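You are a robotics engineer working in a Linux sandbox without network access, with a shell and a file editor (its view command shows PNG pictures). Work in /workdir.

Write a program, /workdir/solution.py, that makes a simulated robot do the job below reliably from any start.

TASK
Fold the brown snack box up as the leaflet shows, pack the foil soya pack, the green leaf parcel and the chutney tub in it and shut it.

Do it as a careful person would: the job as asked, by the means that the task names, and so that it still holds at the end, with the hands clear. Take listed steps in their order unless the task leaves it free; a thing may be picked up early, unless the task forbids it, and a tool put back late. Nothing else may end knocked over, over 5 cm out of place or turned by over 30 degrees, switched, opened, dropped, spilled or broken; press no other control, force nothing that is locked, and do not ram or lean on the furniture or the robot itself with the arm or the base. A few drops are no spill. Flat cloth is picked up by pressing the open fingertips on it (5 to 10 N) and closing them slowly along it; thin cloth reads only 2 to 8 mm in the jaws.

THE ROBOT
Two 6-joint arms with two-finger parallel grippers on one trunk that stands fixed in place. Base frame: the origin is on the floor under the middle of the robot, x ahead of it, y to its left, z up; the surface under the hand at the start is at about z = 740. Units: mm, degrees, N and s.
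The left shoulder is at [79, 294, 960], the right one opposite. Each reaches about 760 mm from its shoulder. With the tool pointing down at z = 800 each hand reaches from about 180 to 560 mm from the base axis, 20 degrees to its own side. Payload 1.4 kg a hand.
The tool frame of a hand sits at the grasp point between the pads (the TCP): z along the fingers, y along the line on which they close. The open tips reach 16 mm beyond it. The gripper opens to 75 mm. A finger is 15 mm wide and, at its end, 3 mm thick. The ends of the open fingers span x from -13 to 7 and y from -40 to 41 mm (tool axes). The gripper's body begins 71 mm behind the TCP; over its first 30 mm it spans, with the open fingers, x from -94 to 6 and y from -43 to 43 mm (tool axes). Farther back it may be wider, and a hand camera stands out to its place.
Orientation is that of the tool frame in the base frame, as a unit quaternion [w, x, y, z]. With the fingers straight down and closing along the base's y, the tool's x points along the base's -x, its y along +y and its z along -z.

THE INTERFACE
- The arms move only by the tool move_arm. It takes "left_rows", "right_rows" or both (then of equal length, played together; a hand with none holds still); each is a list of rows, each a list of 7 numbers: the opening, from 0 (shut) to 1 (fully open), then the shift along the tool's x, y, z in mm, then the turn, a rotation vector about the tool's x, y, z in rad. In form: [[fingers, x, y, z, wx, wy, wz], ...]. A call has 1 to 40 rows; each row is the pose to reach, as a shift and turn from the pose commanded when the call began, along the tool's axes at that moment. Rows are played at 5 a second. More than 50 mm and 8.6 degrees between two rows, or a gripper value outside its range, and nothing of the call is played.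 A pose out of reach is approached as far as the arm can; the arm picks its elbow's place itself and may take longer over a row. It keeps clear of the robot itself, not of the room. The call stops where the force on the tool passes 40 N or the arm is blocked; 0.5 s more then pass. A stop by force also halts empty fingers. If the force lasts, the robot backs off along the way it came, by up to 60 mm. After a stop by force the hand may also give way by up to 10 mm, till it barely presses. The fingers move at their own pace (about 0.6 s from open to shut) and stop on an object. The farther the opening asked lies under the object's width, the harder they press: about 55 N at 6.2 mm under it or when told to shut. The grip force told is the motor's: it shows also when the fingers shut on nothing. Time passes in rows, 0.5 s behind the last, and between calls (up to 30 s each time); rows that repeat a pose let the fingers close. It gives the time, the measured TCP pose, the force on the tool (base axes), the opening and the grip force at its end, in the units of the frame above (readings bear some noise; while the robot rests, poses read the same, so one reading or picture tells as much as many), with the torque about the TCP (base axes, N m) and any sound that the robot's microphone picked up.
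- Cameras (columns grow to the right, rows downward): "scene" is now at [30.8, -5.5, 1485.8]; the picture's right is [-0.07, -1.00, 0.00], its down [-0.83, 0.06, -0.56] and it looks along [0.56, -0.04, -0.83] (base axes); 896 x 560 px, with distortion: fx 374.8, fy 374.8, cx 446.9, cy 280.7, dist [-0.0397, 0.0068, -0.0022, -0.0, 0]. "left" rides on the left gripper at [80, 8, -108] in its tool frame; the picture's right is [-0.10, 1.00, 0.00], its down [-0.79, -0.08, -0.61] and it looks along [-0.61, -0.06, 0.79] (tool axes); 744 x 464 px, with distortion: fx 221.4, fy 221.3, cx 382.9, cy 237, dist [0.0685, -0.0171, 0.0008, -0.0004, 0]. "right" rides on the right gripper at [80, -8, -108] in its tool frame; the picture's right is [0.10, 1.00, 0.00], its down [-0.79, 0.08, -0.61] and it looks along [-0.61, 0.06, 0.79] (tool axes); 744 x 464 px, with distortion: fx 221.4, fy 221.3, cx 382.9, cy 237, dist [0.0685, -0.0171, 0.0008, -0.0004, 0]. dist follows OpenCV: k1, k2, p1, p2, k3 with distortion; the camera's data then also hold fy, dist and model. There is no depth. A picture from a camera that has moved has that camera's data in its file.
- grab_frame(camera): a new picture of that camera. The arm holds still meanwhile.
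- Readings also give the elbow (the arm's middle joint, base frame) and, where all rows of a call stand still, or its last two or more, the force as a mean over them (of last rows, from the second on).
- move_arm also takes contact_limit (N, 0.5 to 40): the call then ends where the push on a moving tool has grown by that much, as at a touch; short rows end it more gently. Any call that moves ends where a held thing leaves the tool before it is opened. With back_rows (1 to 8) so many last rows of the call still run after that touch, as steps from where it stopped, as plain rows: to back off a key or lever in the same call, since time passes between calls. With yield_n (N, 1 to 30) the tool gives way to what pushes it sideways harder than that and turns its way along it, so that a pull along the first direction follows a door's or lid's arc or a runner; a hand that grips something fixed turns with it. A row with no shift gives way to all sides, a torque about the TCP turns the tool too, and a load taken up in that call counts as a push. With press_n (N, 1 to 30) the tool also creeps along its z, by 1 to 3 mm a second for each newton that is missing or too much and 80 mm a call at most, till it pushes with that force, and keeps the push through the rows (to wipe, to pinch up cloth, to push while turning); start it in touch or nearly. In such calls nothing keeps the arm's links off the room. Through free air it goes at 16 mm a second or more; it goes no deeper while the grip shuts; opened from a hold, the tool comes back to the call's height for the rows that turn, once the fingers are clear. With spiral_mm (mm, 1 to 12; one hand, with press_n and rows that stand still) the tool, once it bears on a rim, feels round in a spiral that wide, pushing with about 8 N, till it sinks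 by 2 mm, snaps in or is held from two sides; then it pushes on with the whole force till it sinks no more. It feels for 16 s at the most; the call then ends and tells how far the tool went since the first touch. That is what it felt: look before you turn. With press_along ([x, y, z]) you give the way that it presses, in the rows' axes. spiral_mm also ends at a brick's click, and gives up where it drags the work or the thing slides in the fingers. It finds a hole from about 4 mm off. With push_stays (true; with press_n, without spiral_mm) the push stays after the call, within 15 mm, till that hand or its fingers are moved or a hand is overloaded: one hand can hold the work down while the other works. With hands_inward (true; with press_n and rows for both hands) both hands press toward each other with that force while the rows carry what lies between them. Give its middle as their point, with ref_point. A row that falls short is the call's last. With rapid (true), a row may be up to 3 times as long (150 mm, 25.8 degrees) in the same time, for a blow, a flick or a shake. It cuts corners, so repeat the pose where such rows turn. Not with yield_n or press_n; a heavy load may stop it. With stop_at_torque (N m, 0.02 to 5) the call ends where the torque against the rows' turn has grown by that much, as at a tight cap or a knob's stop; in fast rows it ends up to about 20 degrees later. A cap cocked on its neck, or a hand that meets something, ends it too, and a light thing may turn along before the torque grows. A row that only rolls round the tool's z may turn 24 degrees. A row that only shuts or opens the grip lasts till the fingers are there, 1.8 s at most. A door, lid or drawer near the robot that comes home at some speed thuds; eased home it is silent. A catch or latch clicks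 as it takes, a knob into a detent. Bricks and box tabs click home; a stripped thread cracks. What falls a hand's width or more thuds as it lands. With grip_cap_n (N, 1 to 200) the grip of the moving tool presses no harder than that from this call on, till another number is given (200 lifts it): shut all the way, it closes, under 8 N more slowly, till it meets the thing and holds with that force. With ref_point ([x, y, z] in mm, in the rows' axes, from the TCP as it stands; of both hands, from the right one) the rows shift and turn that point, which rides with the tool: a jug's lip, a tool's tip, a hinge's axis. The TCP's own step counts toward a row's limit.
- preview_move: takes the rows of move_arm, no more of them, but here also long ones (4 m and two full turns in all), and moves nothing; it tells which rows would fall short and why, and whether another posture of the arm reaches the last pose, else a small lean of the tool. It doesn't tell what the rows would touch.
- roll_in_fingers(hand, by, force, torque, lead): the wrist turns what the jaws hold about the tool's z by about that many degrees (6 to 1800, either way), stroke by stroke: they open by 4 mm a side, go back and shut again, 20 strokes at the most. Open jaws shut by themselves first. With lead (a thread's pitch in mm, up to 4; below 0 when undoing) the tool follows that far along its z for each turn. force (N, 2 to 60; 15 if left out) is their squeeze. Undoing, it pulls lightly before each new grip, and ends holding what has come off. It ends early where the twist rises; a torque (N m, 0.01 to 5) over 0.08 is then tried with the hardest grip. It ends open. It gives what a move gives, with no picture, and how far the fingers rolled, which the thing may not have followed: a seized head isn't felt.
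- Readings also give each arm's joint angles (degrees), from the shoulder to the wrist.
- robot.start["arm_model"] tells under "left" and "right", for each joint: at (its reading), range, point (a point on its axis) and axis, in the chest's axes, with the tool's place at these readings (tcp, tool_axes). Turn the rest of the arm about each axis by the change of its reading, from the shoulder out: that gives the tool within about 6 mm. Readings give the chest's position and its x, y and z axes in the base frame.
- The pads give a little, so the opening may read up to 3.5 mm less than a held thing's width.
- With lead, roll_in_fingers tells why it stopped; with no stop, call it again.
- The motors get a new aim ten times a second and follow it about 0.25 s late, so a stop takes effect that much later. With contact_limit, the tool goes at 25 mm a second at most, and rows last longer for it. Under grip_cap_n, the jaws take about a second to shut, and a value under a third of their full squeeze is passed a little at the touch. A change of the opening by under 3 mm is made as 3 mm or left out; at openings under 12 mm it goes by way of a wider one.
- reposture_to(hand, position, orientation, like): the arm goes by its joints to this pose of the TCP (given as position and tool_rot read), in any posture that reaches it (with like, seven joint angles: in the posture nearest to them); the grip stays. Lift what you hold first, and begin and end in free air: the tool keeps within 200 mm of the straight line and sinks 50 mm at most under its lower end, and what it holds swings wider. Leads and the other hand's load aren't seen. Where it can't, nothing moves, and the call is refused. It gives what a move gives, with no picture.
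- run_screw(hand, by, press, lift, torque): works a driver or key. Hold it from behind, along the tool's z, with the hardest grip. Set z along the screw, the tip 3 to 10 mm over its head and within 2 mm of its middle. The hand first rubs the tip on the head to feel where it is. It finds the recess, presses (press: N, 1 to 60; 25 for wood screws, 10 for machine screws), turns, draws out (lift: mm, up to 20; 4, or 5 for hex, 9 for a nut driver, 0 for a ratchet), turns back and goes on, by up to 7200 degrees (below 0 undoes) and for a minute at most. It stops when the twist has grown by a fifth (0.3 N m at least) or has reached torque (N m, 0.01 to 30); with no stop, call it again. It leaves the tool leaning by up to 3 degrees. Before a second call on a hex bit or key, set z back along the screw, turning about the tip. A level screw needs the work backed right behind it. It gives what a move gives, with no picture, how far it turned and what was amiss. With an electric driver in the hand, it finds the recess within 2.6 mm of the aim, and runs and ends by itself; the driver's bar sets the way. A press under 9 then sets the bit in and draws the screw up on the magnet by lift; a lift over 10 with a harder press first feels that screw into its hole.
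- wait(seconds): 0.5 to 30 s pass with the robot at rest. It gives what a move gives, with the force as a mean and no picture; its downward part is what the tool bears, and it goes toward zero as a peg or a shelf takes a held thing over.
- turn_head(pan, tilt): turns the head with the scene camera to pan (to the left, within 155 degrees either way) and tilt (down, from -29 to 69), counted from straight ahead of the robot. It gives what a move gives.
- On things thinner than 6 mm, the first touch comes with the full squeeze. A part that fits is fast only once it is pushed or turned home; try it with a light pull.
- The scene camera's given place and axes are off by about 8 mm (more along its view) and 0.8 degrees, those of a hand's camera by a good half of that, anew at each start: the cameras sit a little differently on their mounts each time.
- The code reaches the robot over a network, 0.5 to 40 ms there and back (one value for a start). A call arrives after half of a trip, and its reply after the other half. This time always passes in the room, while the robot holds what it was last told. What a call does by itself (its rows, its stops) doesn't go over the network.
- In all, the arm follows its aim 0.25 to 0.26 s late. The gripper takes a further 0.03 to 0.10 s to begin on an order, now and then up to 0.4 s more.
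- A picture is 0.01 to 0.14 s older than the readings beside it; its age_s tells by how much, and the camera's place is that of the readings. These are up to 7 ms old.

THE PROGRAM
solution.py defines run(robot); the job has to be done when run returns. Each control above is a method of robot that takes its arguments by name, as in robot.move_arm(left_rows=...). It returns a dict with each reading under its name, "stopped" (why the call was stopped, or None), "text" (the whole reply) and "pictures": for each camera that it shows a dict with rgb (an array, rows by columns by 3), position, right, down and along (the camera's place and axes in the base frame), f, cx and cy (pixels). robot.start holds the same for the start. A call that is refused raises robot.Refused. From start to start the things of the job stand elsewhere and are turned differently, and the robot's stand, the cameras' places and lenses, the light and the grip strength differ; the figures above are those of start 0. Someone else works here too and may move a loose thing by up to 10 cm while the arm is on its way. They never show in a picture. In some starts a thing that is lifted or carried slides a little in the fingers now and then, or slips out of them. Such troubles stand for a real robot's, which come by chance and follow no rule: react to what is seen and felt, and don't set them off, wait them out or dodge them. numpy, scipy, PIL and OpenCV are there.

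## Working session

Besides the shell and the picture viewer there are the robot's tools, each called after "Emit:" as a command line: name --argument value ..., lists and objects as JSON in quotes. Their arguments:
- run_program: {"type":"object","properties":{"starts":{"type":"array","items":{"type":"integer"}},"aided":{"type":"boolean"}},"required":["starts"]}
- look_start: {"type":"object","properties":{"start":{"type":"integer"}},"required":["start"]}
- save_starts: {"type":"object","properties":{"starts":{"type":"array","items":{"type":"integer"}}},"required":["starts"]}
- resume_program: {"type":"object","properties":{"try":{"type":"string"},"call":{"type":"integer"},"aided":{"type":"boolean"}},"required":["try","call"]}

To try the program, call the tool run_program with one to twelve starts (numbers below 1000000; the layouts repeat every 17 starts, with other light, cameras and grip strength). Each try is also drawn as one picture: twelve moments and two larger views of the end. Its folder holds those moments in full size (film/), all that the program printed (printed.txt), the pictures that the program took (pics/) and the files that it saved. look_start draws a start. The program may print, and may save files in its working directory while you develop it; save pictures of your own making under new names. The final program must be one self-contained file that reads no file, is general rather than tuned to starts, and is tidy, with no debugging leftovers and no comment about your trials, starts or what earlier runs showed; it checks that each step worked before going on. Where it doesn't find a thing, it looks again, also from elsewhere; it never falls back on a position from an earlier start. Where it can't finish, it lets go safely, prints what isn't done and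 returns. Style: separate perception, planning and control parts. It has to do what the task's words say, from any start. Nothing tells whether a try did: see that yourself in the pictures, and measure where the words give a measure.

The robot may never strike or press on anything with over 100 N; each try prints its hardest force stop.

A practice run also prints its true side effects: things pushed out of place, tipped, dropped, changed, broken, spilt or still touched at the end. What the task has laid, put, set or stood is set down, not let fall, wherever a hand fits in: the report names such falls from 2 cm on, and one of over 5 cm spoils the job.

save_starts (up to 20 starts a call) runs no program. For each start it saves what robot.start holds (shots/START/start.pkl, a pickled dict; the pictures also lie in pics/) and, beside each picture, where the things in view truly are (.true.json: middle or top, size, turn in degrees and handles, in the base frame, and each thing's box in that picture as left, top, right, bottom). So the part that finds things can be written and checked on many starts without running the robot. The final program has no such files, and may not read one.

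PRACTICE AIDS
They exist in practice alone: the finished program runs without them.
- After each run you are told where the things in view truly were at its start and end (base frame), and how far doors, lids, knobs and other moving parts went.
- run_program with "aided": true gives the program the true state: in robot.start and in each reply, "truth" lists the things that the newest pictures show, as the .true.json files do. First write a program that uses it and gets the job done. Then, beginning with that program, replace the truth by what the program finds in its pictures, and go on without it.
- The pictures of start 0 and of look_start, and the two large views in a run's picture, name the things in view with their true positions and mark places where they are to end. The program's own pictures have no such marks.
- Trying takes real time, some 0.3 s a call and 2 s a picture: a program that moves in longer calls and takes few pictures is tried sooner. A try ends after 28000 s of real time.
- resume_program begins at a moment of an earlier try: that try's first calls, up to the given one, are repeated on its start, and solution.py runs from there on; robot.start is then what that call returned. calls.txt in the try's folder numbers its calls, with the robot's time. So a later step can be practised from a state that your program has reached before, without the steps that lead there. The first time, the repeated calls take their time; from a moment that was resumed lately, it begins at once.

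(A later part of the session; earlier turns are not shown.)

```bash
cd /workdir/dev; python M.py 097
```

```text
start102 v11,11 as as <94 moved chutney tub> <94 INT chutney tub has moved> 102:rk as(P21) <126 INT chutney tub has moved> as(P21) [140 locate [-13.9 3.4 0. ] err [-13. 0.6 0. ]] <143 INT left missed its grasp> 152:rk as p-1 p-1 p-1 p(P23)10 p21 p34 p69 c78 s p <345 pry:21 row 13 (right ): blocked ( on something outside)>19 p <358 pry:21 row 13 (right ): blocked>25 p36 p69 c90 s c97 s e88 s e89 s e91 s e91 s 670:FW++87 BW15 s w91 pt s w94 pt w61 pk pk pk pt 1022:SH82/92,98/88 1063 DONE t=1850 @(420,3,741,0,t0)
start113 v11,11 as as 102:rk 118:rk 130:rk as [154 locate [ 3.9 -1.3 0. ] err [ 6.6 0.2 -0.1]] p12 p(P20)21 p(P20)26 p(P21)38 dr p(P24)56 s p72 c94 p21 p34 p69 c88 s e91 s e90 s e91 e90 s 590:FW++88 BW19 s w92 pt s w94 pt w61 pk pk pk pt 897:SH98/88,86 934 DONE t=1684 @(421,-3,741,4,t0)
start115 v11,11 as as p24 p42 p71 c88 s p19 p34 p69 c92 s e89 s e91 s e90 e92 s 442:FW++ <481 roll_fron:64 row 6 (left ): held thing left tool>88 BW15 s w91 pt s w93 pt w63 pk pk as <730 moved foil soya pack> <730 INT foil soya pack has moved> pk pt 771:SH98/88,87 809 DONE t=1500 @(390,-18,741,4,t0)
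start119 v11,11 as as p1 p19 p33 p69 s c93 p20 p40 p71 c92 s e88 s e89 s e91 e90 s 470:FW++89 BW28 s w90 pt s w94 pt w60 pk pk pk pt 796:SH98/89,87 836 DONE t=1481 @(403,-14,741,2,t0)
start122 v11,11 as as p(P28)10 dr p <143 pry:19 row 6 (right ): blocked ( on something outside)>22 dr p56 s p71 c96 s p <253 pry:21 row 13 (right ): blocked ( on something outside)>20 p <266 pry:21 row 13 (right ): blocked>34 p <280 pry:21 row 13 (right ): blocked>74 c <294 crease_ov:11 row 20 (right ): blocked ( on something outside)>79 c97 s e89 s e91 s e88 s e89 s 540:FW++89 BW28 s w92 pt s w94 pt w60 pk pk pk pt 911:SH98/89,87 956 DONE t=1692 @(389,-13,741,1,t0)
start123 v11,11 as as as p24 p65 c94 s p18 p30 p60 c <242 crease_ov:10 row 16 (right ): blocked ( on something outside)> <243 crease_ov:11 row 26 (right ): blocked>INT66 [254 LFE=-38/-22] s c95 s e88 s e89 e88 s e91 s(P22) 496:FW(P22)++89 BW26 w88 pt s w92 pt w98/88 pk pk pk pt 833:SH82/93,98/86 872 DONE t=1549 @(356,-22,741,6,t0)
start124 v11,11 as as p23 p46 p72 c92 s p21 p38 p71 c92 s e91 s e89 s e89 e91 s 487:FW++88 BW27 s w90 pt s w94 pt w98/89 pk pk [796 locate [ 2.8 1. -1.1] err [ 6.5 1.2 -0.5]] pk pt 850:SH82/92,98/87 893 DONE t=1492 @(390,-10,741,3,t0)
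start129 v11,11 as as [90 locate unseen err [ 0.8 -1.5 -1. ]] as p20 p35 p70 c91 s p23 p40 p74 c96 s e88 s e90 s e88 s e90 s 505:FW++88 BW27 w88 pt s w94 pt w59 pk pk pk pt 841:SH82/92,98/88 885 DONE t=1526 @(390,-18,741,2,t0)
start131 v11,11 as as <86 moved green leaf parcel> <86 INT green leaf parcel has moved> as p22 p38 p70 c95 s p27 p56 c88 e89 s e91 e89 s e91 s 439:FW++89 BW26 s w90 pt s w93 pt w60 pk pk pk pt 818:SH86,92 860 DONE t=1470 @(399,-15,741,3,t0)
start133 v11,11 as 81:rk 95:rk 107:rk as p <161 pry:21 row 14 (right ): blocked>23 p <178 pry:21 row 13 (right ): blocked>72 c <195 crease_ov:11 row 18 (right ): blocked>INT74 c92 s p28 p39 p69 c94 s e <331 moved green leaf parcel> <331 INT green leaf parcel has moved>-32 e88 s e90 s e89 s e89 s 537:FW <559 roll_fron:50 left row 1 (row 1: arm can't take that pose from this posture; short by 0.0 mm a>++89 BW25 s w90 pt s w94 pt w61 pk pk pk pt 860:SH82/91,98/88 895 DONE t=1617 @(395,-17,741,2,t0)
start135 v11,11 as p27 p43 p71 c92 s p19 p33 p69 c94 s e88 s e90 s e89 e90 s 426:FW++88 BW27 s w91 pt s w94 pt w61 pk <693 moved foil soya pack green leaf parcel> <693 INT foil soya pack has moved> pk pk pk pt 794:SH82/92,98/87 836 DONE t=1446 @(387,-19,741,1,t0)
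start136 v11,11 as as p(P22)16 p(P22)28 p(P25)48 p(P26)66 s c94 p22 p37 p69 c89 s e88 s e90 s e92 e90 s 470:FW++ <511 roll_fron:64 row 6 (left ): held thing left tool>90 BW14 s w91 pt s w94 pt w61 pk pk pk pt 834:SH86,93 875 DONE t=1511 @(418,-13,741,2,t0)
```

```bash
cd /workdir; ls; wc -l src/*.py; ls runs | tail -15
```

```text
dev
pics
runs
shots
solution.py
src
start0
   380 src/a_geometry.py
   402 src/b_perception.py
   372 src/c_planning.py
   432 src/d_manoeuvres.py
   298 src/e_control.py
   315 src/f_job.py
  2199 total
096_start115
096_start117
096_start119
097_start102
097_start113
097_start115
097_start119
097_start122
097_start123
097_start124
097_start129
097_start131
097_start133
097_start135
097_start136
```

```bash
cd /workdir; cat src/f_job.py
```

```text
# ======================================================================================
# The job
# ======================================================================================

STATION = (380, -50, -3)  # where the box is best worked on: x, y and turn
WALL_STATION = (420, -65, -25)
SQUARE = 83  # a crease counts as folded from this angle on
LEAST_CLEARANCE = -12.0


def guesses_for(name):
    """The angles that a crease, and those that bend along with it, may be found at."""
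    if name == "front wall":
        return [dict(zip(FRONT_STRIP, (wall, 0.46 * curl, 0.54 * curl)))
                for wall, curl in product(range(0, 91, 10), range(0, 181, 20))]
    if name == "lid":
        return [{"back wall": wall, "lid": lid} for wall, lid in product(range(0, 91, 10), range(2, 93, 10))]
    return [{name: angle} for angle in range(-24 if "ear" in name else 0, 115, 6)]


def repeat(step, until, tries, problem):
    """Do a step till what is seen afterwards shows that it has worked."""
    for _ in range(tries):
        if until():
            return
        step()
    if not until():
        raise Failed(problem)


class Job:
    def __init__(self, robot):
        self.robot = robot
        self.arms = Arms(robot)
        self.room = self.arms.room
        self.leaflet = None
        self.items = {}
        self.packed = {}
        self.wall_grips = 0  # since the front wall's tabs were last pressed home

    def angle(self, name):
        return self.room.box.angles[name]

    # ---- looking ----

    def turn_head(self, pan=0, tilt=60):
        self.arms.note(self.robot.turn_head(pan=pan, tilt=tilt))

    def look_around(self, find, what):
        """Turn the head this way and that till `find` gets something from its picture."""
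        for pan, tilt in ((0, 60), (20, 55), (-20, 55), (40, 50)):
            self.turn_head(pan, tilt)
            found = find(self.arms.picture("scene"))
            if found:
                self.turn_head()
                return found
        raise Failed(f"{what} is not to be seen")

    def survey(self, picture):
        """Find table, leaflet and blank, and correct the head camera's pose by the blank's known shape."""
        table = find_table(picture)
        rough = table and find_blank(picture, table)
        if not rough:
            return False
        blank = BoxTracker([picture]).track(Box(rough)).pose
        found = locate_camera(picture, blank.inverse() @ picture.camera, (8, 8, 8, 0.8, 0.8, 1.5), (10, 6, 4, 2, 2))
        if not found:
            return False
        self.arms.head_error = self.arms.head_error @ picture.camera.inverse() @ blank @ found[0]
        picture.camera = blank @ found[0]
        self.room.box, self.room.table = Box(blank), find_table(picture)
        self.note_things(picture)
        return True

    def is_inside(self, item):
        on_base = np.abs(self.room.box.pose.inverse()(item.foot.p)[:2]).max() < 80
        return on_base and min(map(self.angle, SIDES)) > SQUARE

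    def note_things(self, picture):
        box = self.room.box
        self.items = find_items(picture, self.room.table)
        self.leaflet = self.leaflet or find_leaflet(picture, self.room.table)
        loose = {name: item for name, item in self.items.items() if not self.is_inside(item)}
        self.room.things = {**loose, "leaflet": self.leaflet} if self.leaflet else loose
        marks = {"box": box.landmarks, **{name: item.landmarks for name, item in loose.items()}}
        self.arms.watch({name: points[~picture.shows("table", points)] for name, points in marks.items()})

    def look(self, *creases):
        """With the hands out of the way, measure the box's pose, these creases and the places of the things."""
        self.arms.park()
        if self.angle("back wall") > 5:  # the open lid sinks slowly
            creases = dict.fromkeys(("lid" if self.angle("lid") or "lid" in creases else "back wall", *creases))
        pictures = [self.arms.picture(camera) for camera in ("scene", *HANDS)]
        tracker = BoxTracker(pictures)
        self.room.box = tracker.track(self.room.box, [guesses_for(name) for name in creases])
        if self.arms.clicked(2) and tracker.shows_front_wall_open(self.room.box):
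            self.room.box, self.arms.clicks = tracker.track(self.room.box, [guesses_for("front wall")]), 0
        self.note_things(pictures[0])

    def item(self, name):
        if name not in self.items:
            self.items[name] = self.look_around(lambda picture: find_items(picture, self.room.table).get(name),
                                                "the " + name)
        return self.items[name]

    def calibrate(self, hand):
        """Learn where a hand truly is from its own camera's views of the blank, if that lay still meanwhile."""
        arm, calibration, blank = self.arms[hand], self.arms[hand].calibration, self.room.box.pose
        shots = []
        for aim in [*plan_views(self.room, hand, 10), PARKING[hand]]:
            self.arms.reach(hand, aim)
            arm.learn_friction()
            shots.append((arm.q, self.arms.picture(hand)))
        self.look_around(self.survey, "the flat box")
        if np.abs(blank.step_to(self.room.box.pose)).max() < 2:
            calibration.mount = locate_mount([picture for _, picture in shots], calibration.mount)
            for q, picture in shots:
                found = locate_camera(picture, blank.inverse() @ calibration.camera(q))
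                if found:
                    calibration.add_view(q, blank @ found[0], found[1])
        self.arms.jump(hand, PARKING[hand])

    # ---- planning and doing one manoeuvre ----

    def holds(self):
        """The walls by which the box can be slid."""
        if self.arms.clicked(2):
            return {"wall": "front wall", "hand": "left", "yaw": -90}
        walls = tuple(name for name in SIDES if self.angle(name) > 50)
        return {"wall": walls} if walls else {}

    def carry_out(self, plan, creases=()):
        if plan.clearance < LEAST_CLEARANCE:
            raise Failed("there is no room to " + plan.manoeuvre.__name__.replace("_", " "))
        self.wall_grips += self.arms.clicked(2) and plan.manoeuvre in (slide, raise_back_wall, fold_lid_panel)
        try:
            plan.run(self.arms)
            self.room.box = plan.outcome
            self.arms.park()
        except (Interrupted, self.robot.Refused):
            self.arms.back_out()
        self.look(*creases)

    def perform(self, manoeuvre, creases=(), near=STATION, **options):
        """Carry out a manoeuvre, after sliding the box if there is more room elsewhere, and look at the outcome."""
        plan, elsewhere = find_plan(self.room, manoeuvre, **options), None
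        for gain in (8, 16, 25, 40):
            if plan.penalty < gain:
                break
            holds = self.holds()
            places = station(*near) if holds else {**station(*near), "box_yaw": self.room.box.pose.yaw}
            elsewhere = find_plan(self.room, manoeuvre, holds and elsewhere, **options, **places)
            if elsewhere.penalty > plan.penalty - gain:
                break
            move = find_plan(self.room, slide if holds else drag, goal=elsewhere.box.pose, **holds)
            if move.clearance < LEAST_CLEARANCE:
                break
            self.carry_out(move, [name for name in SIDES if name == move.settings.get("wall")])
            plan = find_plan(self.room, manoeuvre, elsewhere, **options)
        self.carry_out(plan, creases)

    # ---- the steps ----

    def get_ready(self):
        for hand in HANDS:
            self.arms.jump(hand, PARKING[hand])
        self.look_around(self.survey, "the flat box")
        for hand in HANDS:
            repeat(lambda: self.calibrate(hand), lambda: len(self.arms[hand].calibration.views) >= 6, 3,
                   f"the {hand} hand's camera does not see the box well")

    def is_handy(self, name, room):
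        """Whether the left hand can pick a thing up from above."""
        item, yaws = self.item(name), tuple(range(0, 360, 45 if name == TUB else 180))
        return find_plan(room, pick_up, item=item, hand="left", yaw=yaws, lean=Near(0, -15, 15, 0)).clearance > 0

    def lies_ready(self, name):
        """Whether a thing is out of the box's way, in full view and in reach."""
        item = self.item(name)
        return (item.foot.p[0] > 272 and WORK_ZONE.distances(item.outline).min() > -16
                and self.is_handy(name, self.room.without(ITEM_SIZES)))

    def bring_near(self, name):
        item = self.item(name)
        edge = self.room.table.outline[:, 1].max()
        plan = find_plan(self.room, set_aside, room=self.room, item=item,
                         y=Near(min(max(item.foot.p[1], 260), edge - 30), 190, 430, 0.02))
        if plan.clearance < 0:
            raking = find_plan(self.room, rake, room=self.room, item=item)
            plan = raking if raking.clearance > plan.clearance else plan
        self.carry_out(plan)

    def clear_work_zone(self):
        for name in sorted(ITEM_SIZES, key=lambda name: np.linalg.norm(self.item(name).foot.p - arm_root("left"))):
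            for _ in range(10):
                if self.lies_ready(name):
                    break
                self.bring_near(name)

    def raise_side(self, name, dip=3, squeeze=13):
        if self.angle(name) < 56:
            self.perform(pry, carried_by([name]), name=name, dip=dip, squeeze=squeeze)
        else:
            self.perform(crease_over, carried_by([name]), name=name)

    def raise_sides(self):
        for name in sorted(SIDES, key=lambda name: find_plan(self.room, pry, name=name).penalty):
            ways = cycle([(3, 13), (2.5, 16), (4, 10), (2, 13), (3.5, 16)])
            repeat(lambda: self.raise_side(name, *next(ways)), lambda: self.angle(name) > SQUARE - 5, 18,
                   f"the {name} does not stay up")
        for name in SIDES:
            if self.angle(name) < SQUARE + 2:  # its ear would stand too high for the front wall to roll over
                self.raise_side(name)

    def fold_ears(self):
        for end, spot in (("front", Near(-230, -290, -170, 0.03)), ("back", Near(170, 20, 185, 0.03))):
            for name in (f"left {end} ear", f"right {end} ear"):
                repeat(lambda: self.perform(fold_ear, [name], name=name, spot=spot), lambda: self.angle(name) > SQUARE, 4,
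                       f"the {name} does not stay in")

    def lock_front_wall(self):
        repeat(lambda: self.perform(roll_front_wall, ["front wall"], WALL_STATION),
               lambda: self.arms.clicked(2) and self.angle("front wall") > 75, 5, "the front wall does not lock")
        self.room.box = self.room.box.folded({**ROLLED, **dict.fromkeys(SIDES, 90)})

    def keep_front_wall_locked(self, allowed_grips=1):
        self.lock_front_wall()
        if self.wall_grips > allowed_grips:
            plan = find_plan(self.room, press_tabs)
            if plan.clearance > 0:
                self.carry_out(plan)
                self.wall_grips = 0
                self.lock_front_wall()

    def raise_back_wall(self):
        repeat(lambda: self.perform(raise_back_wall, ["back wall"], WALL_STATION),
               lambda: self.angle("back wall") > 14, 4, "the back wall does not come up")

    def fold_lid_panel(self, name):
        near, tilt, along, lead, swing, turn = {
            "left wing": ((397, 24, -26), Near(62, -35, 95, 0.02), Near(-30, -40, -15, 0.3), 26, 27, 0),
            "right wing": ((383, -16, 25), Near(-23, -95, 35, 0.02), Near(30, 15, 40, 0.3), 18, -8, -43),
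            "flap": ((405, 0, 8), Near(12, -35, 35, 0.05), Near(-16, -40, 40, 0.03), 18, 0, 10)}[name]
        peak, seconds = (Near(120, 114, 120, 1.0), 0.5) if name == "flap" else (Near(156, 140, 156, 1.2), 25)
        self.perform(fold_lid_panel, [name], near, name=name, tilt=tilt, along=along, peak=peak,
                     seconds=seconds, lead=Near(lead, 0, 34, 0.05), swing=Near(swing, -15, 45, 0.05),
                     turn=Near(turn, -50, 50, 0.05))
        self.keep_front_wall_locked()

    def fold_lid_panels(self):
        for name, angle in (("left wing", SQUARE), ("right wing", SQUARE), ("flap", 50)):
            repeat(lambda: self.fold_lid_panel(name), lambda: self.angle(name) > angle, 4,
                   f"the {name} does not stay in")

    def is_packed(self, name):
        """Whether a thing lies in the box, clear of where wings and flap come down. There it may be out of sight."""
        if name in self.items or not self.packed.get(name):
            u, v, _ = self.room.box.pose.inverse()(self.item(name).outline).T
            self.packed[name] = np.abs(u).max() < 84 and v.max() < 80 and v.min() > -92
        return self.packed[name]

    def pack_next(self, clearance):
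        """Pack a thing for which there is so much room. If there is none, move the box or a thing."""
        self.keep_front_wall_locked()
        waiting = [self.item(name) for name in SLOTS if not self.is_packed(name)]
        for item in waiting:
            plan = find_plan(self.room, pack, item=item)
            if plan.clearance > clearance or self.is_inside(item):
                return self.carry_out(plan)
        for item in waiting[:1]:
            if find_plan(self.room, pack, item=item, **station(*STATION)).clearance > clearance + 4:
                self.perform(pack, item=item)
            else:
                self.bring_near(item.name)

    def pack_items(self):
        clearances = iter(np.linspace(-2, LEAST_CLEARANCE, 14))
        repeat(lambda: self.pack_next(next(clearances)), lambda: all(map(self.is_packed, SLOTS)), 14,
               "not all things get into the box")

    def shut_lid(self):
        self.keep_front_wall_locked(allowed_grips=0)
        self.perform(shut_lid, ["lid"], (384, -70, 0))
        if self.angle("back wall") + self.angle("lid") < 75:
            self.look("left wing", "right wing", "flap")
            for name, angle in (("left wing", 89), ("right wing", 89), ("flap", 42)):
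                if self.angle(name) < angle:
                    self.fold_lid_panel(name)

    def shut_box(self):
        repeat(self.shut_lid, lambda: self.angle("back wall") + self.angle("lid") > 176, 4, "the lid does not stay shut")

    def steps(self):
        return [("finding the box", self.get_ready), ("making room", self.clear_work_zone),
                ("raising the sides", self.raise_sides), ("folding the ears in", self.fold_ears),
                ("locking the front wall", self.lock_front_wall), ("raising the back wall", self.raise_back_wall),
                ("folding the lid's wings and flap", self.fold_lid_panels), ("packing", self.pack_items),
                ("shutting the lid", self.shut_box)]


def run(robot):
    job = Job(robot)
    steps = job.steps()
    for index, (_, step) in enumerate(steps):
        try:
            step()
        except (Failed, robot.Refused) as problem:
            with suppress(Failed, robot.Refused):
                job.arms.back_out()
                job.arms.park()
            print(f"Stopped: {problem}. Not done: {', '.join(name for name, _ in steps[index:])}.")
            return
    print("The box is folded, packed and shut.")
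```

```bash
cd /workdir; cat src/d_manoeuvres.py
```

```text
# ======================================================================================
# Planning: the manoeuvres
#
# Each takes the arms (or a rehearsal), the box as it stands and the settings found by the search.
# Creases spring back by nearly half, so each is bent far past its place and held there for a while.
# ======================================================================================

EITHER_WAY = (90, -90)
PINCHED_CARD, PINCHED_WALL = 2.5, 9.0
ROLLED = {"front wall": 90, "wall top": 82, "inner wall": 98}
DOUBLE_WALL = (*FRONT_STRIP, "left front ear", "right front ear")
WORK_ZONE = Block(on_table(375, -155, 0), (410, 660, 1000))
SLOTS = {SOYA: (-36, 13, 77), LEAF: (42, 10, 103), TUB: (7, -56, 0)}  # u, v and turn in the box


class Grip:
    """A way for a hand to stand across a crease: jaws closing across it, wrist tilted along it."""

    def __init__(self, name, yaw, tilt, along, touching=None):
        self.name, self.yaw, self.tilt, self.along = name, yaw, tilt, along
        self.touching = touching or carried_by([name])
        self.R = rotation(X, tilt) @ attitude(yaw)

    def aim(self, box, place, angle, opening, force=(0, 0, 0), point=TIP, moment=0.0):
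        """An aim in the crease's frame (outward, up), with the jaws' faces parallel to a panel at `angle`."""
        return Aim((place[0], 0, place[1]), rotation(Y, 90 - angle) @ self.R, opening, force, point, -moment * Y,
                   box=box, touching=self.touching).within(box.crease(self.name, self.along))

    def tip(self, offset=0.0):
        """The lowest corner of the fingers' ends, `offset` toward the finger on the box's inside."""
        return np.array([6.0 * np.clip(self.tilt * self.yaw / 450, -1, 1), np.sign(self.yaw) * offset, TIP_LENGTH])

    def face(self, box, name):
        """Maps points of the flat blank on a panel into the crease's frame."""
        return box.crease(self.name, self.along).inverse() @ box.placement(name)

    def pinch(self, box, angle, radius, press=0.0, moment=0.0):
        place = (radius * cos(angle), CARD / 2 + radius * sin(angle))
        aim = self.aim(box.folded({self.name: angle}), place, angle, PINCHED_CARD, moment=moment)
        return aim.but(force=-press * Z, shut=True)


def handle(box, along, tilt=0, height=14):
    """The aim that holds the box by its finished front wall."""
    return Grip("front wall", -90, tilt, along, DOUBLE_WALL).aim(box, (-3.5, height), 90, PINCHED_WALL).but(shut=True)


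def approach(arms, hand, aim):
    arms.reach(hand, aim)
    arms.settle(hand)
    arms.confirm(hand)


def take_hold(arms, box, hand, aim, opening, distance=50):
    ready = aim.opened(opening, box=box)
    approach(arms, hand, ready.backed(distance))
    arms.go(hand, ready, step=12)
    arms.settle(hand, tolerance=2.5)
    arms.grasp(hand, aim.relaxed(), cap=45)


def release(arms, hand, aim, opening=30, distance=55):
    free = aim.opened(opening)
    arms.ease(hand, aim)
    arms.go(hand, free, hold=2)
    arms.go(hand, free.backed(distance), step=14)


def steady(arms, box, hand, spot, press, lean, swing, roll):
    """Hold the box down with the fingertips on a spot of flat card."""
    heading = SIDE[hand] * (90 + swing)
    aim = Aim(box.pose((*spot, CARD)), attitude(heading + roll, lean, heading), 14, -press * Z, box=box, touching=())
    aim = aim.but(point=TIP - np.clip(aim.R[2] * 12, -1, 1) * [6, aim.opening / 2 + 2, 0])
    approach(arms, hand, aim.lifted(70))
    arms.go(hand, *aim.landing(), step=16)
    return aim


def lift_off(arms, hand, box):
    aim = arms.unloaded(hand).but(box=box)
    arms.go(hand, aim, aim.lifted(70), step=14)


def drag(arms, box, *, goal, hand=HANDS, across=Near(-60, -125, 0, 0.02), along=Near(-60, -80, 20, 0.05),
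         lean=Near(10, 5, 45, 0.1), swing=Near(70, -20, 120, 0.02), roll=(180, 90, -90), percent=Near(100, 30, 100, 0.8)):
    """Draw the flat blank toward a place with the fingertips pressed on it."""
    shift = (goal.p - box.pose.p) * percent / 100
    aim = steady(arms, box, hand, (across, along), 8, lean, swing, roll)
    route = [aim.shifted(share * shift, force=aim.force + 5 * unit(shift), box=box.moved(box.pose.shifted(share * shift)))
             for share in np.linspace(0, 1, 5)]
    arms.go(hand, *route, step=8)
    lift_off(arms, hand, route[-1].box)
    return route[-1].box


def slide(arms, box, *, goal, wall, hand=HANDS, yaw=EITHER_WAY, tilt=Near(0, -45, 45, 0.1),
          along=Near(0, -50, 50, 0.04), angle=Near(91, 60, 100, 0.2), percent=Near(100, 30, 100, 0.8)):
    """Take the box by a raised wall and slide it toward a pose."""
    way = box.pose.step_to(goal) * percent / 100
    stages = [box.moved(box.pose.nudged(share * way)) for share in np.linspace(0, 1, 6)]
    if wall == "front wall":
        route = [handle(stage, 0.6 * along, tilt, height=28) for stage in stages]
    else:
        in_line = [name for name in carried_by([wall]) if name == wall or box.angles[name] < 45]
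        route = [Grip(wall, yaw, tilt, along, in_line).pinch(stage, angle, 26) for stage in stages]
    take_hold(arms, box, hand, route[0], 40 + max(0, min(angle - box.angles[wall], 30)))
    arms.go(hand, *route[1:], step=12, turn=3)
    arms.settle(hand, along=[X, Y], tolerance=3)
    release(arms, hand, arms.unloaded(hand), 40)
    return stages[-1]


def pry(arms, box, *, name, dip=3, squeeze=13, hand=HANDS, yaw=EITHER_WAY, tilt=Near(0, -25, 25, 0.3),
        along=Near(0, -35, 35, 0.1), lean=Near(45, 24, 45, 1.0)):
    """Lift a side by its edge: one fingertip holds the base down and the other pad carries the edge."""
    grip, rest, length = Grip(name, yaw, tilt, along), max(box.angles[name], 0), PANELS[name].length
    inset = min(68 - length * cos(rest), 30)
    stance = 90 - dip if rest < 8 else 87.5  # the outer finger must not ride up on flat card

    def straddling(width, press=17):
        return grip.aim(box, (width / 2 + 1.5 - inset, CARD / 2), stance, width, -press * Z, grip.tip())

    def rise(angle):
        return min(0.9, sin(rest) + inset / length * sin(angle))

    def leaning(angle):
        width = inset * cos(angle) + length * np.sqrt(1 - rise(angle)**2) - 3
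        return grip.aim(box, (-inset, CARD), 90 + angle, width, -29 * Z, grip.tip(width / 2 + 1.5)).but(shut=True)

    approach(arms, hand, straddling(JAW_SPAN).backed(length * sin(rest) + 22))
    arms.go(hand, *straddling(JAW_SPAN).landing(), step=14)
    arms.go(hand, straddling(JAW_SPAN, 28), straddling(inset - 1.5 + length * cos(rest), 28).but(shut=True), hold=3,
            grip_cap_n=squeeze if rest < 8 else 12)
    arms.go(hand, *map(leaning, np.linspace(0, lean, 5)[1:]), turn=4, step=8)
    here = arms.unloaded(hand)
    eased = here.about(grip.tip(here.opening / 2 + 1.5)).but(force=-7 * Z)
    free = eased.opened(JAW_SPAN, point=grip.tip(JAW_SPAN / 2 + 1.5))
    arms.go(hand, eased, free.lifted(4), free.backed(40).lifted(15), step=14)
    return box.folded({name: 90 - acos(rise(lean))})


def crease_over(arms, box, *, name, hand=HANDS, yaw=EITHER_WAY, tilt=Near(0, -25, 25, 0.3),
                along=Near(0, -35, 35, 0.1), lean=Near(41, 30, 45, 1.1)):
    """Bend a raised side far inward: one fingertip stands on the base and the other finger closes toward it."""
    grip = Grip(name, yaw, tilt, along)

    def stroke(angle, opening, push=0):
        return grip.aim(box, (-46, CARD), 90 + angle, opening, (-push, 0, -27), grip.tip(opening / 2 + 1.5))

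    astride = stroke(0, JAW_SPAN).shifted(14 * box.crease(name).R[:, 0])
    approach(arms, hand, astride.backed(68))
    arms.go(hand, astride.backed(24), *stroke(2, JAW_SPAN).landing(), step=14, grip_cap_n=25)
    arms.go(hand, *[stroke(share * lean, JAW_SPAN - 22 * share, 3 * share) for share in np.linspace(0, 1, 8)[1:]],
            *[stroke(lean, opening, min(5, opening / 6)) for opening in (46, 39, 32, 25, 18, 12, 7)])
    arms.wait(18)
    arms.go(hand, stroke(lean, 7).but(force=-12 * Z), *[stroke(lean, opening).lifted(5) for opening in (20, 35, 50, 65)],
            stroke(10, JAW_SPAN).backed(8), stroke(10, JAW_SPAN).backed(70))
    return box.folded({name: 89})


def fold_ear(arms, box, *, name, spot, yaw=EITHER_WAY, tilt=Near(90, 60, 105, 0.15), lead=Near(0, 0, 25, 0.2),
             peak=Near(162, 140, 162, 1.5), lean=Near(25, 5, 45, 0.1), swing=Near(20, -30, 55, 0.03),
             roll=(180, 90, -90)):
    """Pinch an ear from above and turn it far inward, while the other hand holds the box down."""
    hand = "left" if "front" in name else "right"
    down, rest = -np.sign(box.crease(name).R[2, 1]), box.angles[name]
    grip, start = Grip(name, yaw, down * tilt, -8 * down), rest + lead
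    steady(arms, box, OTHER[hand], (0, spot), 12, lean, swing, roll)
    take_hold(arms, box, hand, grip.pinch(box, start, 40), min(JAW_SPAN, 40 + 120 * sin(lead)))
    arms.go(hand, *[grip.pinch(box, start + share * (peak - start), 40, 3, 0.1 * share)
                    for share in np.linspace(0, 1, 8)[1:]])
    arms.wait(15)
    route = [grip.pinch(box, 90 + share * (peak - 90), 40, 3 * share, 0.1 * share) for share in (0.66, 0.33, 0)]
    arms.go(hand, *route)
    release(arms, hand, route[-1])
    lift_off(arms, OTHER[hand], route[-1].box)
    return route[-1].box


def roll_front_wall(arms, box, *, tilt=Near(-32, -42, -15, 0.15), along=Near(42, 25, 50, 0.15),
                    first_tilt=Near(-18, -30, 10, 0.1), side_yaw=EITHER_WAY, side_tilt=Near(15, -30, 45, 0.1),
                    side_along=Near(-20, -55, 30, 0.05), top_yaw=(-26, 26, 154, 206), top_turn=Near(0, -6, 6, 0.05),
                    top_tilt=Near(0, -20, 20, 0.3), top_lean=Near(8, 0, 22, 0.3), top_along=Near(-55, -62, -20, 0.05)):
    """Raise the front wall and roll its inner half over the ears; hold it so while the tabs are pressed home."""
    lifter = Grip("front wall", -90, first_tilt, 10, DOUBLE_WALL)
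    clamp = Grip("front wall", -90, tilt, along, DOUBLE_WALL)
    side = Grip("left side", side_yaw, side_tilt, side_along, ["left side"])
    top = Grip("front wall", top_yaw + top_turn, top_tilt, top_along, DOUBLE_WALL)
    wall, curl = box.angles["front wall"], box.angles["wall top"] + box.angles["inner wall"]
    rolled, holding = box.folded(ROLLED), side.pinch(box, 90, 24, 20, 0.1)

    def pushing(grip, angles, radius, angle, opening, push, pull=0):
        stage = box.folded(dict(zip(FRONT_STRIP, angles)))
        face = grip.face(stage, "inner wall")
        return grip.aim(stage, face((0, INNER_V + radius, 0))[::2], angle, opening, face.R @ [0, pull, push],
                        grip.tip(opening / 2 + 2))

    def shoving(grip, angle, lean, radius, push):
        place = radius * np.array([cos(angle), sin(angle)])
        return grip.aim(box.folded({"front wall": angle}), place, lean, 45, -push * X, grip.tip(-22.5))

    def against_holder(route, **options):
        braced = [holding.but(force=holding.force - 0.6 * aim.force * [1, 1, 0], box=aim.box) for aim in route]
        arms.move({"left": route, "right": braced}, **options)

    lying = box.corners("inner wall")[:, 2].max() < TABLE_Z + 25
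    if curl > 70 and not lying:
        route = [shoving(lifter, wall - 25, 45, 42, 0), shoving(lifter, (wall + 90) / 2, 42, 42, 2),
                 shoving(lifter, 90, 42, 42, 4), shoving(clamp, 90, 65, 42, 4), shoving(clamp, 90, 88, 38, 3)]
    else:
        route = [lifter.aim(box, (distance, 2), 48, 0, point=lifter.tip(-3)) for distance in (124, 92)]
        route += [pushing(lifter, (90 * share, 10, 8), max(28, 40 - 24 * share), 45 + 35 * share, 0, 3)
                  for share in np.linspace(0, 1, 8)[1:]]
        route += [pushing(clamp, *stage) for stage in (
            ((90, 35, 15), 30, 85, 20, 6, 1), ((90, 60, 15), 32, 85, 35, 7, 1), ((88, 85, 20), 34, 85, 70, 8, 1),
            ((88, 90, 45), 36, 88, 65, 11, 5))]
    approach(arms, "left", route[0].lifted(40))
    arms.go("left", route[0], step=12)
    arms.settle("left")
    take_hold(arms, box, "right", holding, 34)
    if lying:  # tip the box, so that a finger fits under the wall
        arms.go("right", side.pinch(box, 90, 24).lifted(34), step=10)
    arms.go("left", route[1], step=8)
    arms.move({"left": [route[2]], "right": [holding.relaxed()]}, step=8)
    against_holder(route[2:], step=10, grip_cap_n=200)
    squeezing = clamp.aim(rolled, (-3.5, 18), 90, PINCHED_WALL, -4 * Z, clamp.tip()).but(shut=True)
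    for opening, reach, height, press in ((45, 28, 20, 12), (30, 24, 18, 8)):
        against_holder([clamp.aim(rolled, (-reach, height), 90, opening, -press * Z, clamp.tip(opening / 2))], hold=2)
    against_holder([squeezing], hold=4)
    arms.loosen("left")  # a hard grip would keep the inner wall from sliding down
    release(arms, "right", arms.unloaded("right"))
    ahead = box.pose.R[:, 1]
    pressing = top.aim(rolled, (-8, 58), 90 + top_lean, 18).shifted(-dot(arms.miss("left"), ahead) * ahead)
    arms.reach("right", pressing.lifted(30))
    arms.go("right", pressing.lifted(10), step=12)
    arms.settle("right")
    arms.go("right", *pressing.but(force=-4 * Z).landing(), hold=2)
    for press in (14, 20, 25, 29, 32, 34):
        if not arms.clicked(2) and arms.miss("right")[2] < 12:
            arms.go("right", pressing.but(force=-press * Z), hold=2)
            if not arms.clicked(2):  # draw the tabs to and fro across their slots
                arms.go("left", squeezing, hold=2)
                arms.loosen("left")
    arms.go("right", pressing, pressing.lifted(50), step=14)
    release(arms, "left", arms.unloaded("left"), 40)
    return rolled


def press_tabs(arms, box, *, hand=HANDS, yaw=(-26, 26, 154, 206), tilt=Near(0, -20, 20, 0.3),
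               lean=Near(8, 0, 22, 0.3), along=Near(0, -55, 55, 0.05)):
    """Press the front wall's tabs home again: each grip on that wall eases them out a little."""
    pressing = Grip("front wall", yaw, tilt, along, DOUBLE_WALL).aim(box, (-8, 58), 90 + lean, 18, -20 * Z)
    approach(arms, hand, pressing.lifted(30))
    arms.go(hand, *pressing.landing(), step=12, hold=4)
    arms.go(hand, pressing.relaxed(), pressing.lifted(50), step=14)


def raise_back_wall(arms, box, *, tilt=Near(0, -35, 35, 0.1), along=Near(0, -25, 25, 0.1), peak=Near(86, 65, 86, 0.6)):
    """Roll the empty box over onto its back wall and back again: that bends this crease and not the lid's."""
    crease = box.crease("back wall")

    def rolled(angle, load):
        stage = box.moved(turn_about(crease.p, crease.R[:, 1], angle) @ box.pose).folded({"back wall": angle})
        return handle(stage, along, tilt, 20).but(force=-3 * load * sin(angle) * Z, moment=0.3 * load * crease.R[:, 1])

    sprung, angles = box.folded({"back wall": 0.4 * peak}), np.linspace(0, peak, 8)
    take_hold(arms, box, "right", rolled(0, 0), 40, 55)
    arms.go("right", *[rolled(angle, 1) for angle in angles[1:]])
    arms.wait(2)
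    arms.go("right", *[rolled(angle, angle / peak) for angle in angles[-2::-1]])
    release(arms, "right", rolled(0, 0).but(box=sprung), 40)
    return sprung


def fold_lid_panel(arms, box, *, name, tilt, along, lead, swing, turn, peak, seconds, yaw=EITHER_WAY,
                   radius=Near(28, 24, 34, 0.5), handle_along=Near(-20, -30, 20, 0.03)):
    """Pinch a wing or the flap and turn it inward. To keep it in reach, the lid swings and the box turns along."""
    grip, rest = Grip(name, yaw, tilt, along, (name, "lid")), box.angles[name]
    pliant = box.folded({"flap": box.angles["flap"] - 15 * (name != "flap")})

    def stage(share, lift):
        turned = pliant.moved(box.pose @ Pose(R=rotation(Z, share * turn)))
        raised = turned.folded({"back wall": box.angles["back wall"] + lift * swing})
        return grip.pinch(raised, rest + lead + share * (peak - rest - lead), radius, moment=0.2 * lift)

    def follow(route):
        arms.move({"right": route, "left": [handle(aim.box, handle_along).but(force=-4 * Z) for aim in route]})

    kept = (0.56 if name == "flap" else 0.6) * peak
    sprung = stage(max(0, (kept - rest - lead) / max(peak - rest - lead, 1)), 0)
    take_hold(arms, box, "left", handle(box, handle_along), 40, 60)
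    arms.go("left", handle(box, handle_along).but(force=-4 * Z))
    take_hold(arms, pliant, "right", stage(0, 0).but(place=grip.pinch(box, rest + lead / 4, radius).place), 48, 38)
    follow([stage(share, share) for share in (0.25, 0.5, 0.75, 1)])
    arms.wait(seconds)
    follow([stage(0.75, 0.75), sprung])
    release(arms, "right", sprung, 30, 42)
    release(arms, "left", arms.unloaded("left"), 40, 60)
    return box.moved(sprung.box.pose).folded({name: kept})


def shut_lid(arms, box, *, tilt=Near(10, -10, 25, 0.2), along=Near(-15, -40, 10, 0.1), fork_tilt=Near(10, -15, 20, 0.2),
             fork_along=Near(12, -10, 30, 0.15), stop_angle=Near(52, 46, 62, 0.3), stop_tilt=Near(0, -20, 20, 0.1)):
    """The right hand sweeps the lid over; the left takes it by lid and flap and tucks the flap in.

    Meanwhile the other hand's fingertips stand on the table and keep the box from sliding away.
    """
    sweeper = Grip("back wall", 90, tilt, along)
    fork = Grip("back wall", 90, fork_tilt, fork_along, (*LID_PARTS, *DOUBLE_WALL))
    front = Grip("front wall", -90, stop_tilt, -along, DOUBLE_WALL)
    wall, lid, flap = (box.angles[name] for name in ("back wall", "lid", "flap"))
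    ahead, behind = (box.moved(box.pose @ Pose(shift * Y)) for shift in (4, 0))  # pushed against each stop

    def sweeping(wall, lid, distance, angle, push=0.0):
        stage = box.folded({"back wall": wall, "lid": lid})
        face = sweeper.face(stage, "lid")
        return sweeper.aim(stage, face((0, LID_V - distance, -2))[::2], angle, 0, face.R @ (push * Z), sweeper.tip())

    def tucking(at, gape, flap, push=0.0, press=1.0, depth=33):
        stage = at.folded({"back wall": 90, "lid": 90 - gape, "flap": flap})
        on_lid = fork.face(stage, "lid")((0, FLAP_V + 26, 0))[::2]
        span = on_lid - fork.face(stage, "flap")((0, FLAP_V - depth, 0))[::2]
        opening = np.hypot(*span)
        return fork.aim(stage, on_lid, 90 + atan2(span[1], span[0]), opening, (push, 0, -press), fork.tip(-opening / 2))

    steep = max(wall, 66 - lid)
    sweep = [sweeping(steep, lid + 4, 120, 45), sweeping(steep, lid + 4, 75, 45)]
    sweep += [sweeping(angle, lid + 8, 75, 50, 1.2) for angle in np.linspace(steep, 90, 3)[1:]]
    closing = [sweeping(90, angle, 75, 60, 2) for angle in np.linspace(min(lid + 8, 64), 64, 5)[1:]]
    if wall + lid < 60:
        entry = [sweeper.aim(box, (radius, 25), 45, 0, point=sweeper.tip()) for radius in (245, 195)]
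        entry += [sweeping(wall, lid, 145, 45), sweeping((wall + steep) / 2, lid + 2, 135, 45)]
    else:
        entry = [sweeping(wall - 25, lid, 130, 45).but(box=box)]
    stop = front.aim(box, (8, 0), stop_angle, 0, -14 * Z, front.tip())
    approach(arms, "left", stop.backed(60))
    arms.go("left", *stop.landing(), step=14)
    approach(arms, "right", entry[0])
    arms.go("right", *entry, *sweep, step=14)
    arms.wait(15)
    arms.go("right", *closing, step=12)
    if np.linalg.norm(arms.miss("right")) > 22:
        raise Interrupted("the lid is held up")
    arms.go("left", stop.relaxed(), stop.backed(70))
    ready = tucking(ahead, 29, flap - 10, press=0, depth=42)
    arms.reach("left", ready.backed(40))
    arms.settle("left")
    arms.go("left", ready, tucking(ahead, 22, flap - 5, depth=38), step=10)
    held = ahead.folded({"back wall": 90, "lid": 68})
    stop = sweeper.aim(held, (7, 0), 55, 0, -14 * Z, sweeper.tip())
    arms.go("right", closing[-1].backed(25), *[sweeper.aim(held, place, 55, 0, point=sweeper.tip())
                                             for place in ((40, 80), (19, 20))], *stop.landing(), step=14)
    for stage in ((21, 78, 1), (20, 92, 2.5), (18, 108, 4), (13, 106, 4, 3), (9, 100, 3, 4, 22), (5, 95, 1, 4, 11)):
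        arms.go("left", tucking(ahead, *stage), step=8, hold=1, grip_cap_n=20)
    shut = behind.folded({"back wall": 90, "lid": 91, "flap": 88})
    arms.go("left", fork.aim(shut, (-139, 55), 90, 24, -8 * Z, fork.tip(-12)), step=8, hold=3)
    lift_off(arms, "left", shut)
    arms.go("right", stop.relaxed(box=shut), stop.backed(70).but(box=shut))
    return shut


def item_grip(box, item, yaw, lean, opening):
    return Aim((0, 0, 7), attitude(yaw, lean, yaw), opening, box=box, touching=(item.name,)).within(item.foot)


def pick_up(arms, box, *, item, hand, yaw, lean):
    """Take a thing gently across its width, centred on it by the hand's camera."""
    opening = min(JAW_SPAN, item.width + 24)
    approach(arms, hand, item_grip(box, item, yaw, lean, opening).lifted(36))
    aim = item_grip(box, arms.locate(hand, item), yaw, lean, opening)
    arms.go(hand, aim.lifted(24), aim, step=10)
    arms.settle(hand)
    arms.grasp(hand, aim.but(opening=item.width, shut=True), cap=5)


def put_down(arms, box, hand, goal, yaw, lean):
    """Carry what the hand holds to its goal and set it down; or back, if something else was moved meanwhile."""
    height = 78 if box.raised.any() else 34
    origin, end = arms.unloaded(hand), item_grip(box, goal, yaw, lean, goal.width).but(shut=True)
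    way = [origin.lifted(height), *plan_swing(hand, origin.lifted(height), end.lifted(height))]
    arms.go(hand, way[0], step=12, hold=1, carrying=True)
    arms.go(hand, *way, carrying=True)
    if arms.moved_things(hand) - {goal.name}:
        arms.go(hand, *way[::-1], carrying=True)
        end = origin
    arms.settle(hand, carrying=True)
    arms.go(hand, end.lifted(1.5), step=8, carrying=True)
    free = end.opened(goal.width + 7)
    arms.go(hand, free, hold=3)
    arms.go(hand, free.lifted(height + 5), step=12)


def set_aside(arms, box, *, room, item, y, x=(500, 440, 380, 320), x_shift=Near(0, -35, 35, 0.02),
              turn=Near(0, -90, 90, 0.08), hand=HANDS, flip=(0, 180), spin=Near(0, -90, 90, 0),
              lean=Near(0, -48, 48, 0.15)):
    """Move a thing to where it is out of the way and in easy reach of the left hand."""
    goal, yaw = Item(item.name, on_table(x + x_shift, y, turn)), flip + spin * (item.name == TUB)
    others = [thing.distances(goal.outline).min() for name, thing in room.things.items() if name != item.name]
    arms.need(edge=2 - room.table.distances(goal.outline).max(), zone=WORK_ZONE.distances(goal.outline).min() + 10,
              spacing=min(others + [box.distances(goal.outline).min()]) - 10,
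              nearness=490 - np.hypot(*(goal.foot.p - arm_root("left"))[:2]))
    pick_up(arms, box, item=item, hand=hand, yaw=yaw, lean=lean)
    put_down(arms, box, hand, goal, yaw, lean)


def rake(arms, box, *, room, item, hand=HANDS, roll=(0, 90, -90), lean=Near(25, 0, 60, 0.25),
         swing=Near(0, -40, 40, 0.02), veer=Near(0, -80, 80, 0.15), aside=Near(0, -35, 35, 0.2),
         stroke=Near(70, 30, 70, 0.15)):
    """Draw a thing that lies too far away to be grasped toward the left hand's side."""
    way = rotation(Z, veer) @ unit(([380, 300, 0] - item.foot.p) * [1, 1, 0])
    along = item.foot.R[:, 0]
    line = item.pose.p + aside * (item.name != TUB) * along - np.arange(0, 100, 2)[:, None] * way
    behind = line[np.argmax(item.distances(line) > 12)] * [1, 1, 0] + (TABLE_Z + 7) * Z
    heading = atan2(*(arm_root(hand) - behind)[1::-1]) + swing
    start = Aim(behind, attitude(heading + 180 + roll, lean, heading), 24 * (roll == 0), box=box, touching=(item.name,))
    track = np.vstack([item.outline + share * (stroke - 8) * way for share in (0.5, 1)])
    for name, thing in {**room.things, "box": box}.items():
        if name != item.name:
            now = thing.distances(item.outline).min()
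            arms.need(**{"raked to " + name: thing.distances(track).min() - min(now - 8, 8)})
    approach(arms, hand, start.lifted(36))
    arms.go(hand, start, start.shifted(stroke * way), start.shifted((stroke - 10) * way).lifted(6), step=7)
    arms.go(hand, start.shifted((stroke - 10) * way).lifted(50))


def pack(arms, box, *, item, flip=(0, 180), end=(0, 180), spin=Near(0, -90, 90, 0), lean=Near(0, -32, 32, 0.25)):
    u, v, turn = SLOTS[item.name]
    yaw = flip + spin * (item.name == TUB)
    pick_up(arms, box, item=item, hand="left", yaw=yaw, lean=lean)
    put_down(arms, box, "left", Item(item.name, box.pose @ Pose((u, v, CARD), rotation(Z, turn + end - yaw))), yaw, lean)
```

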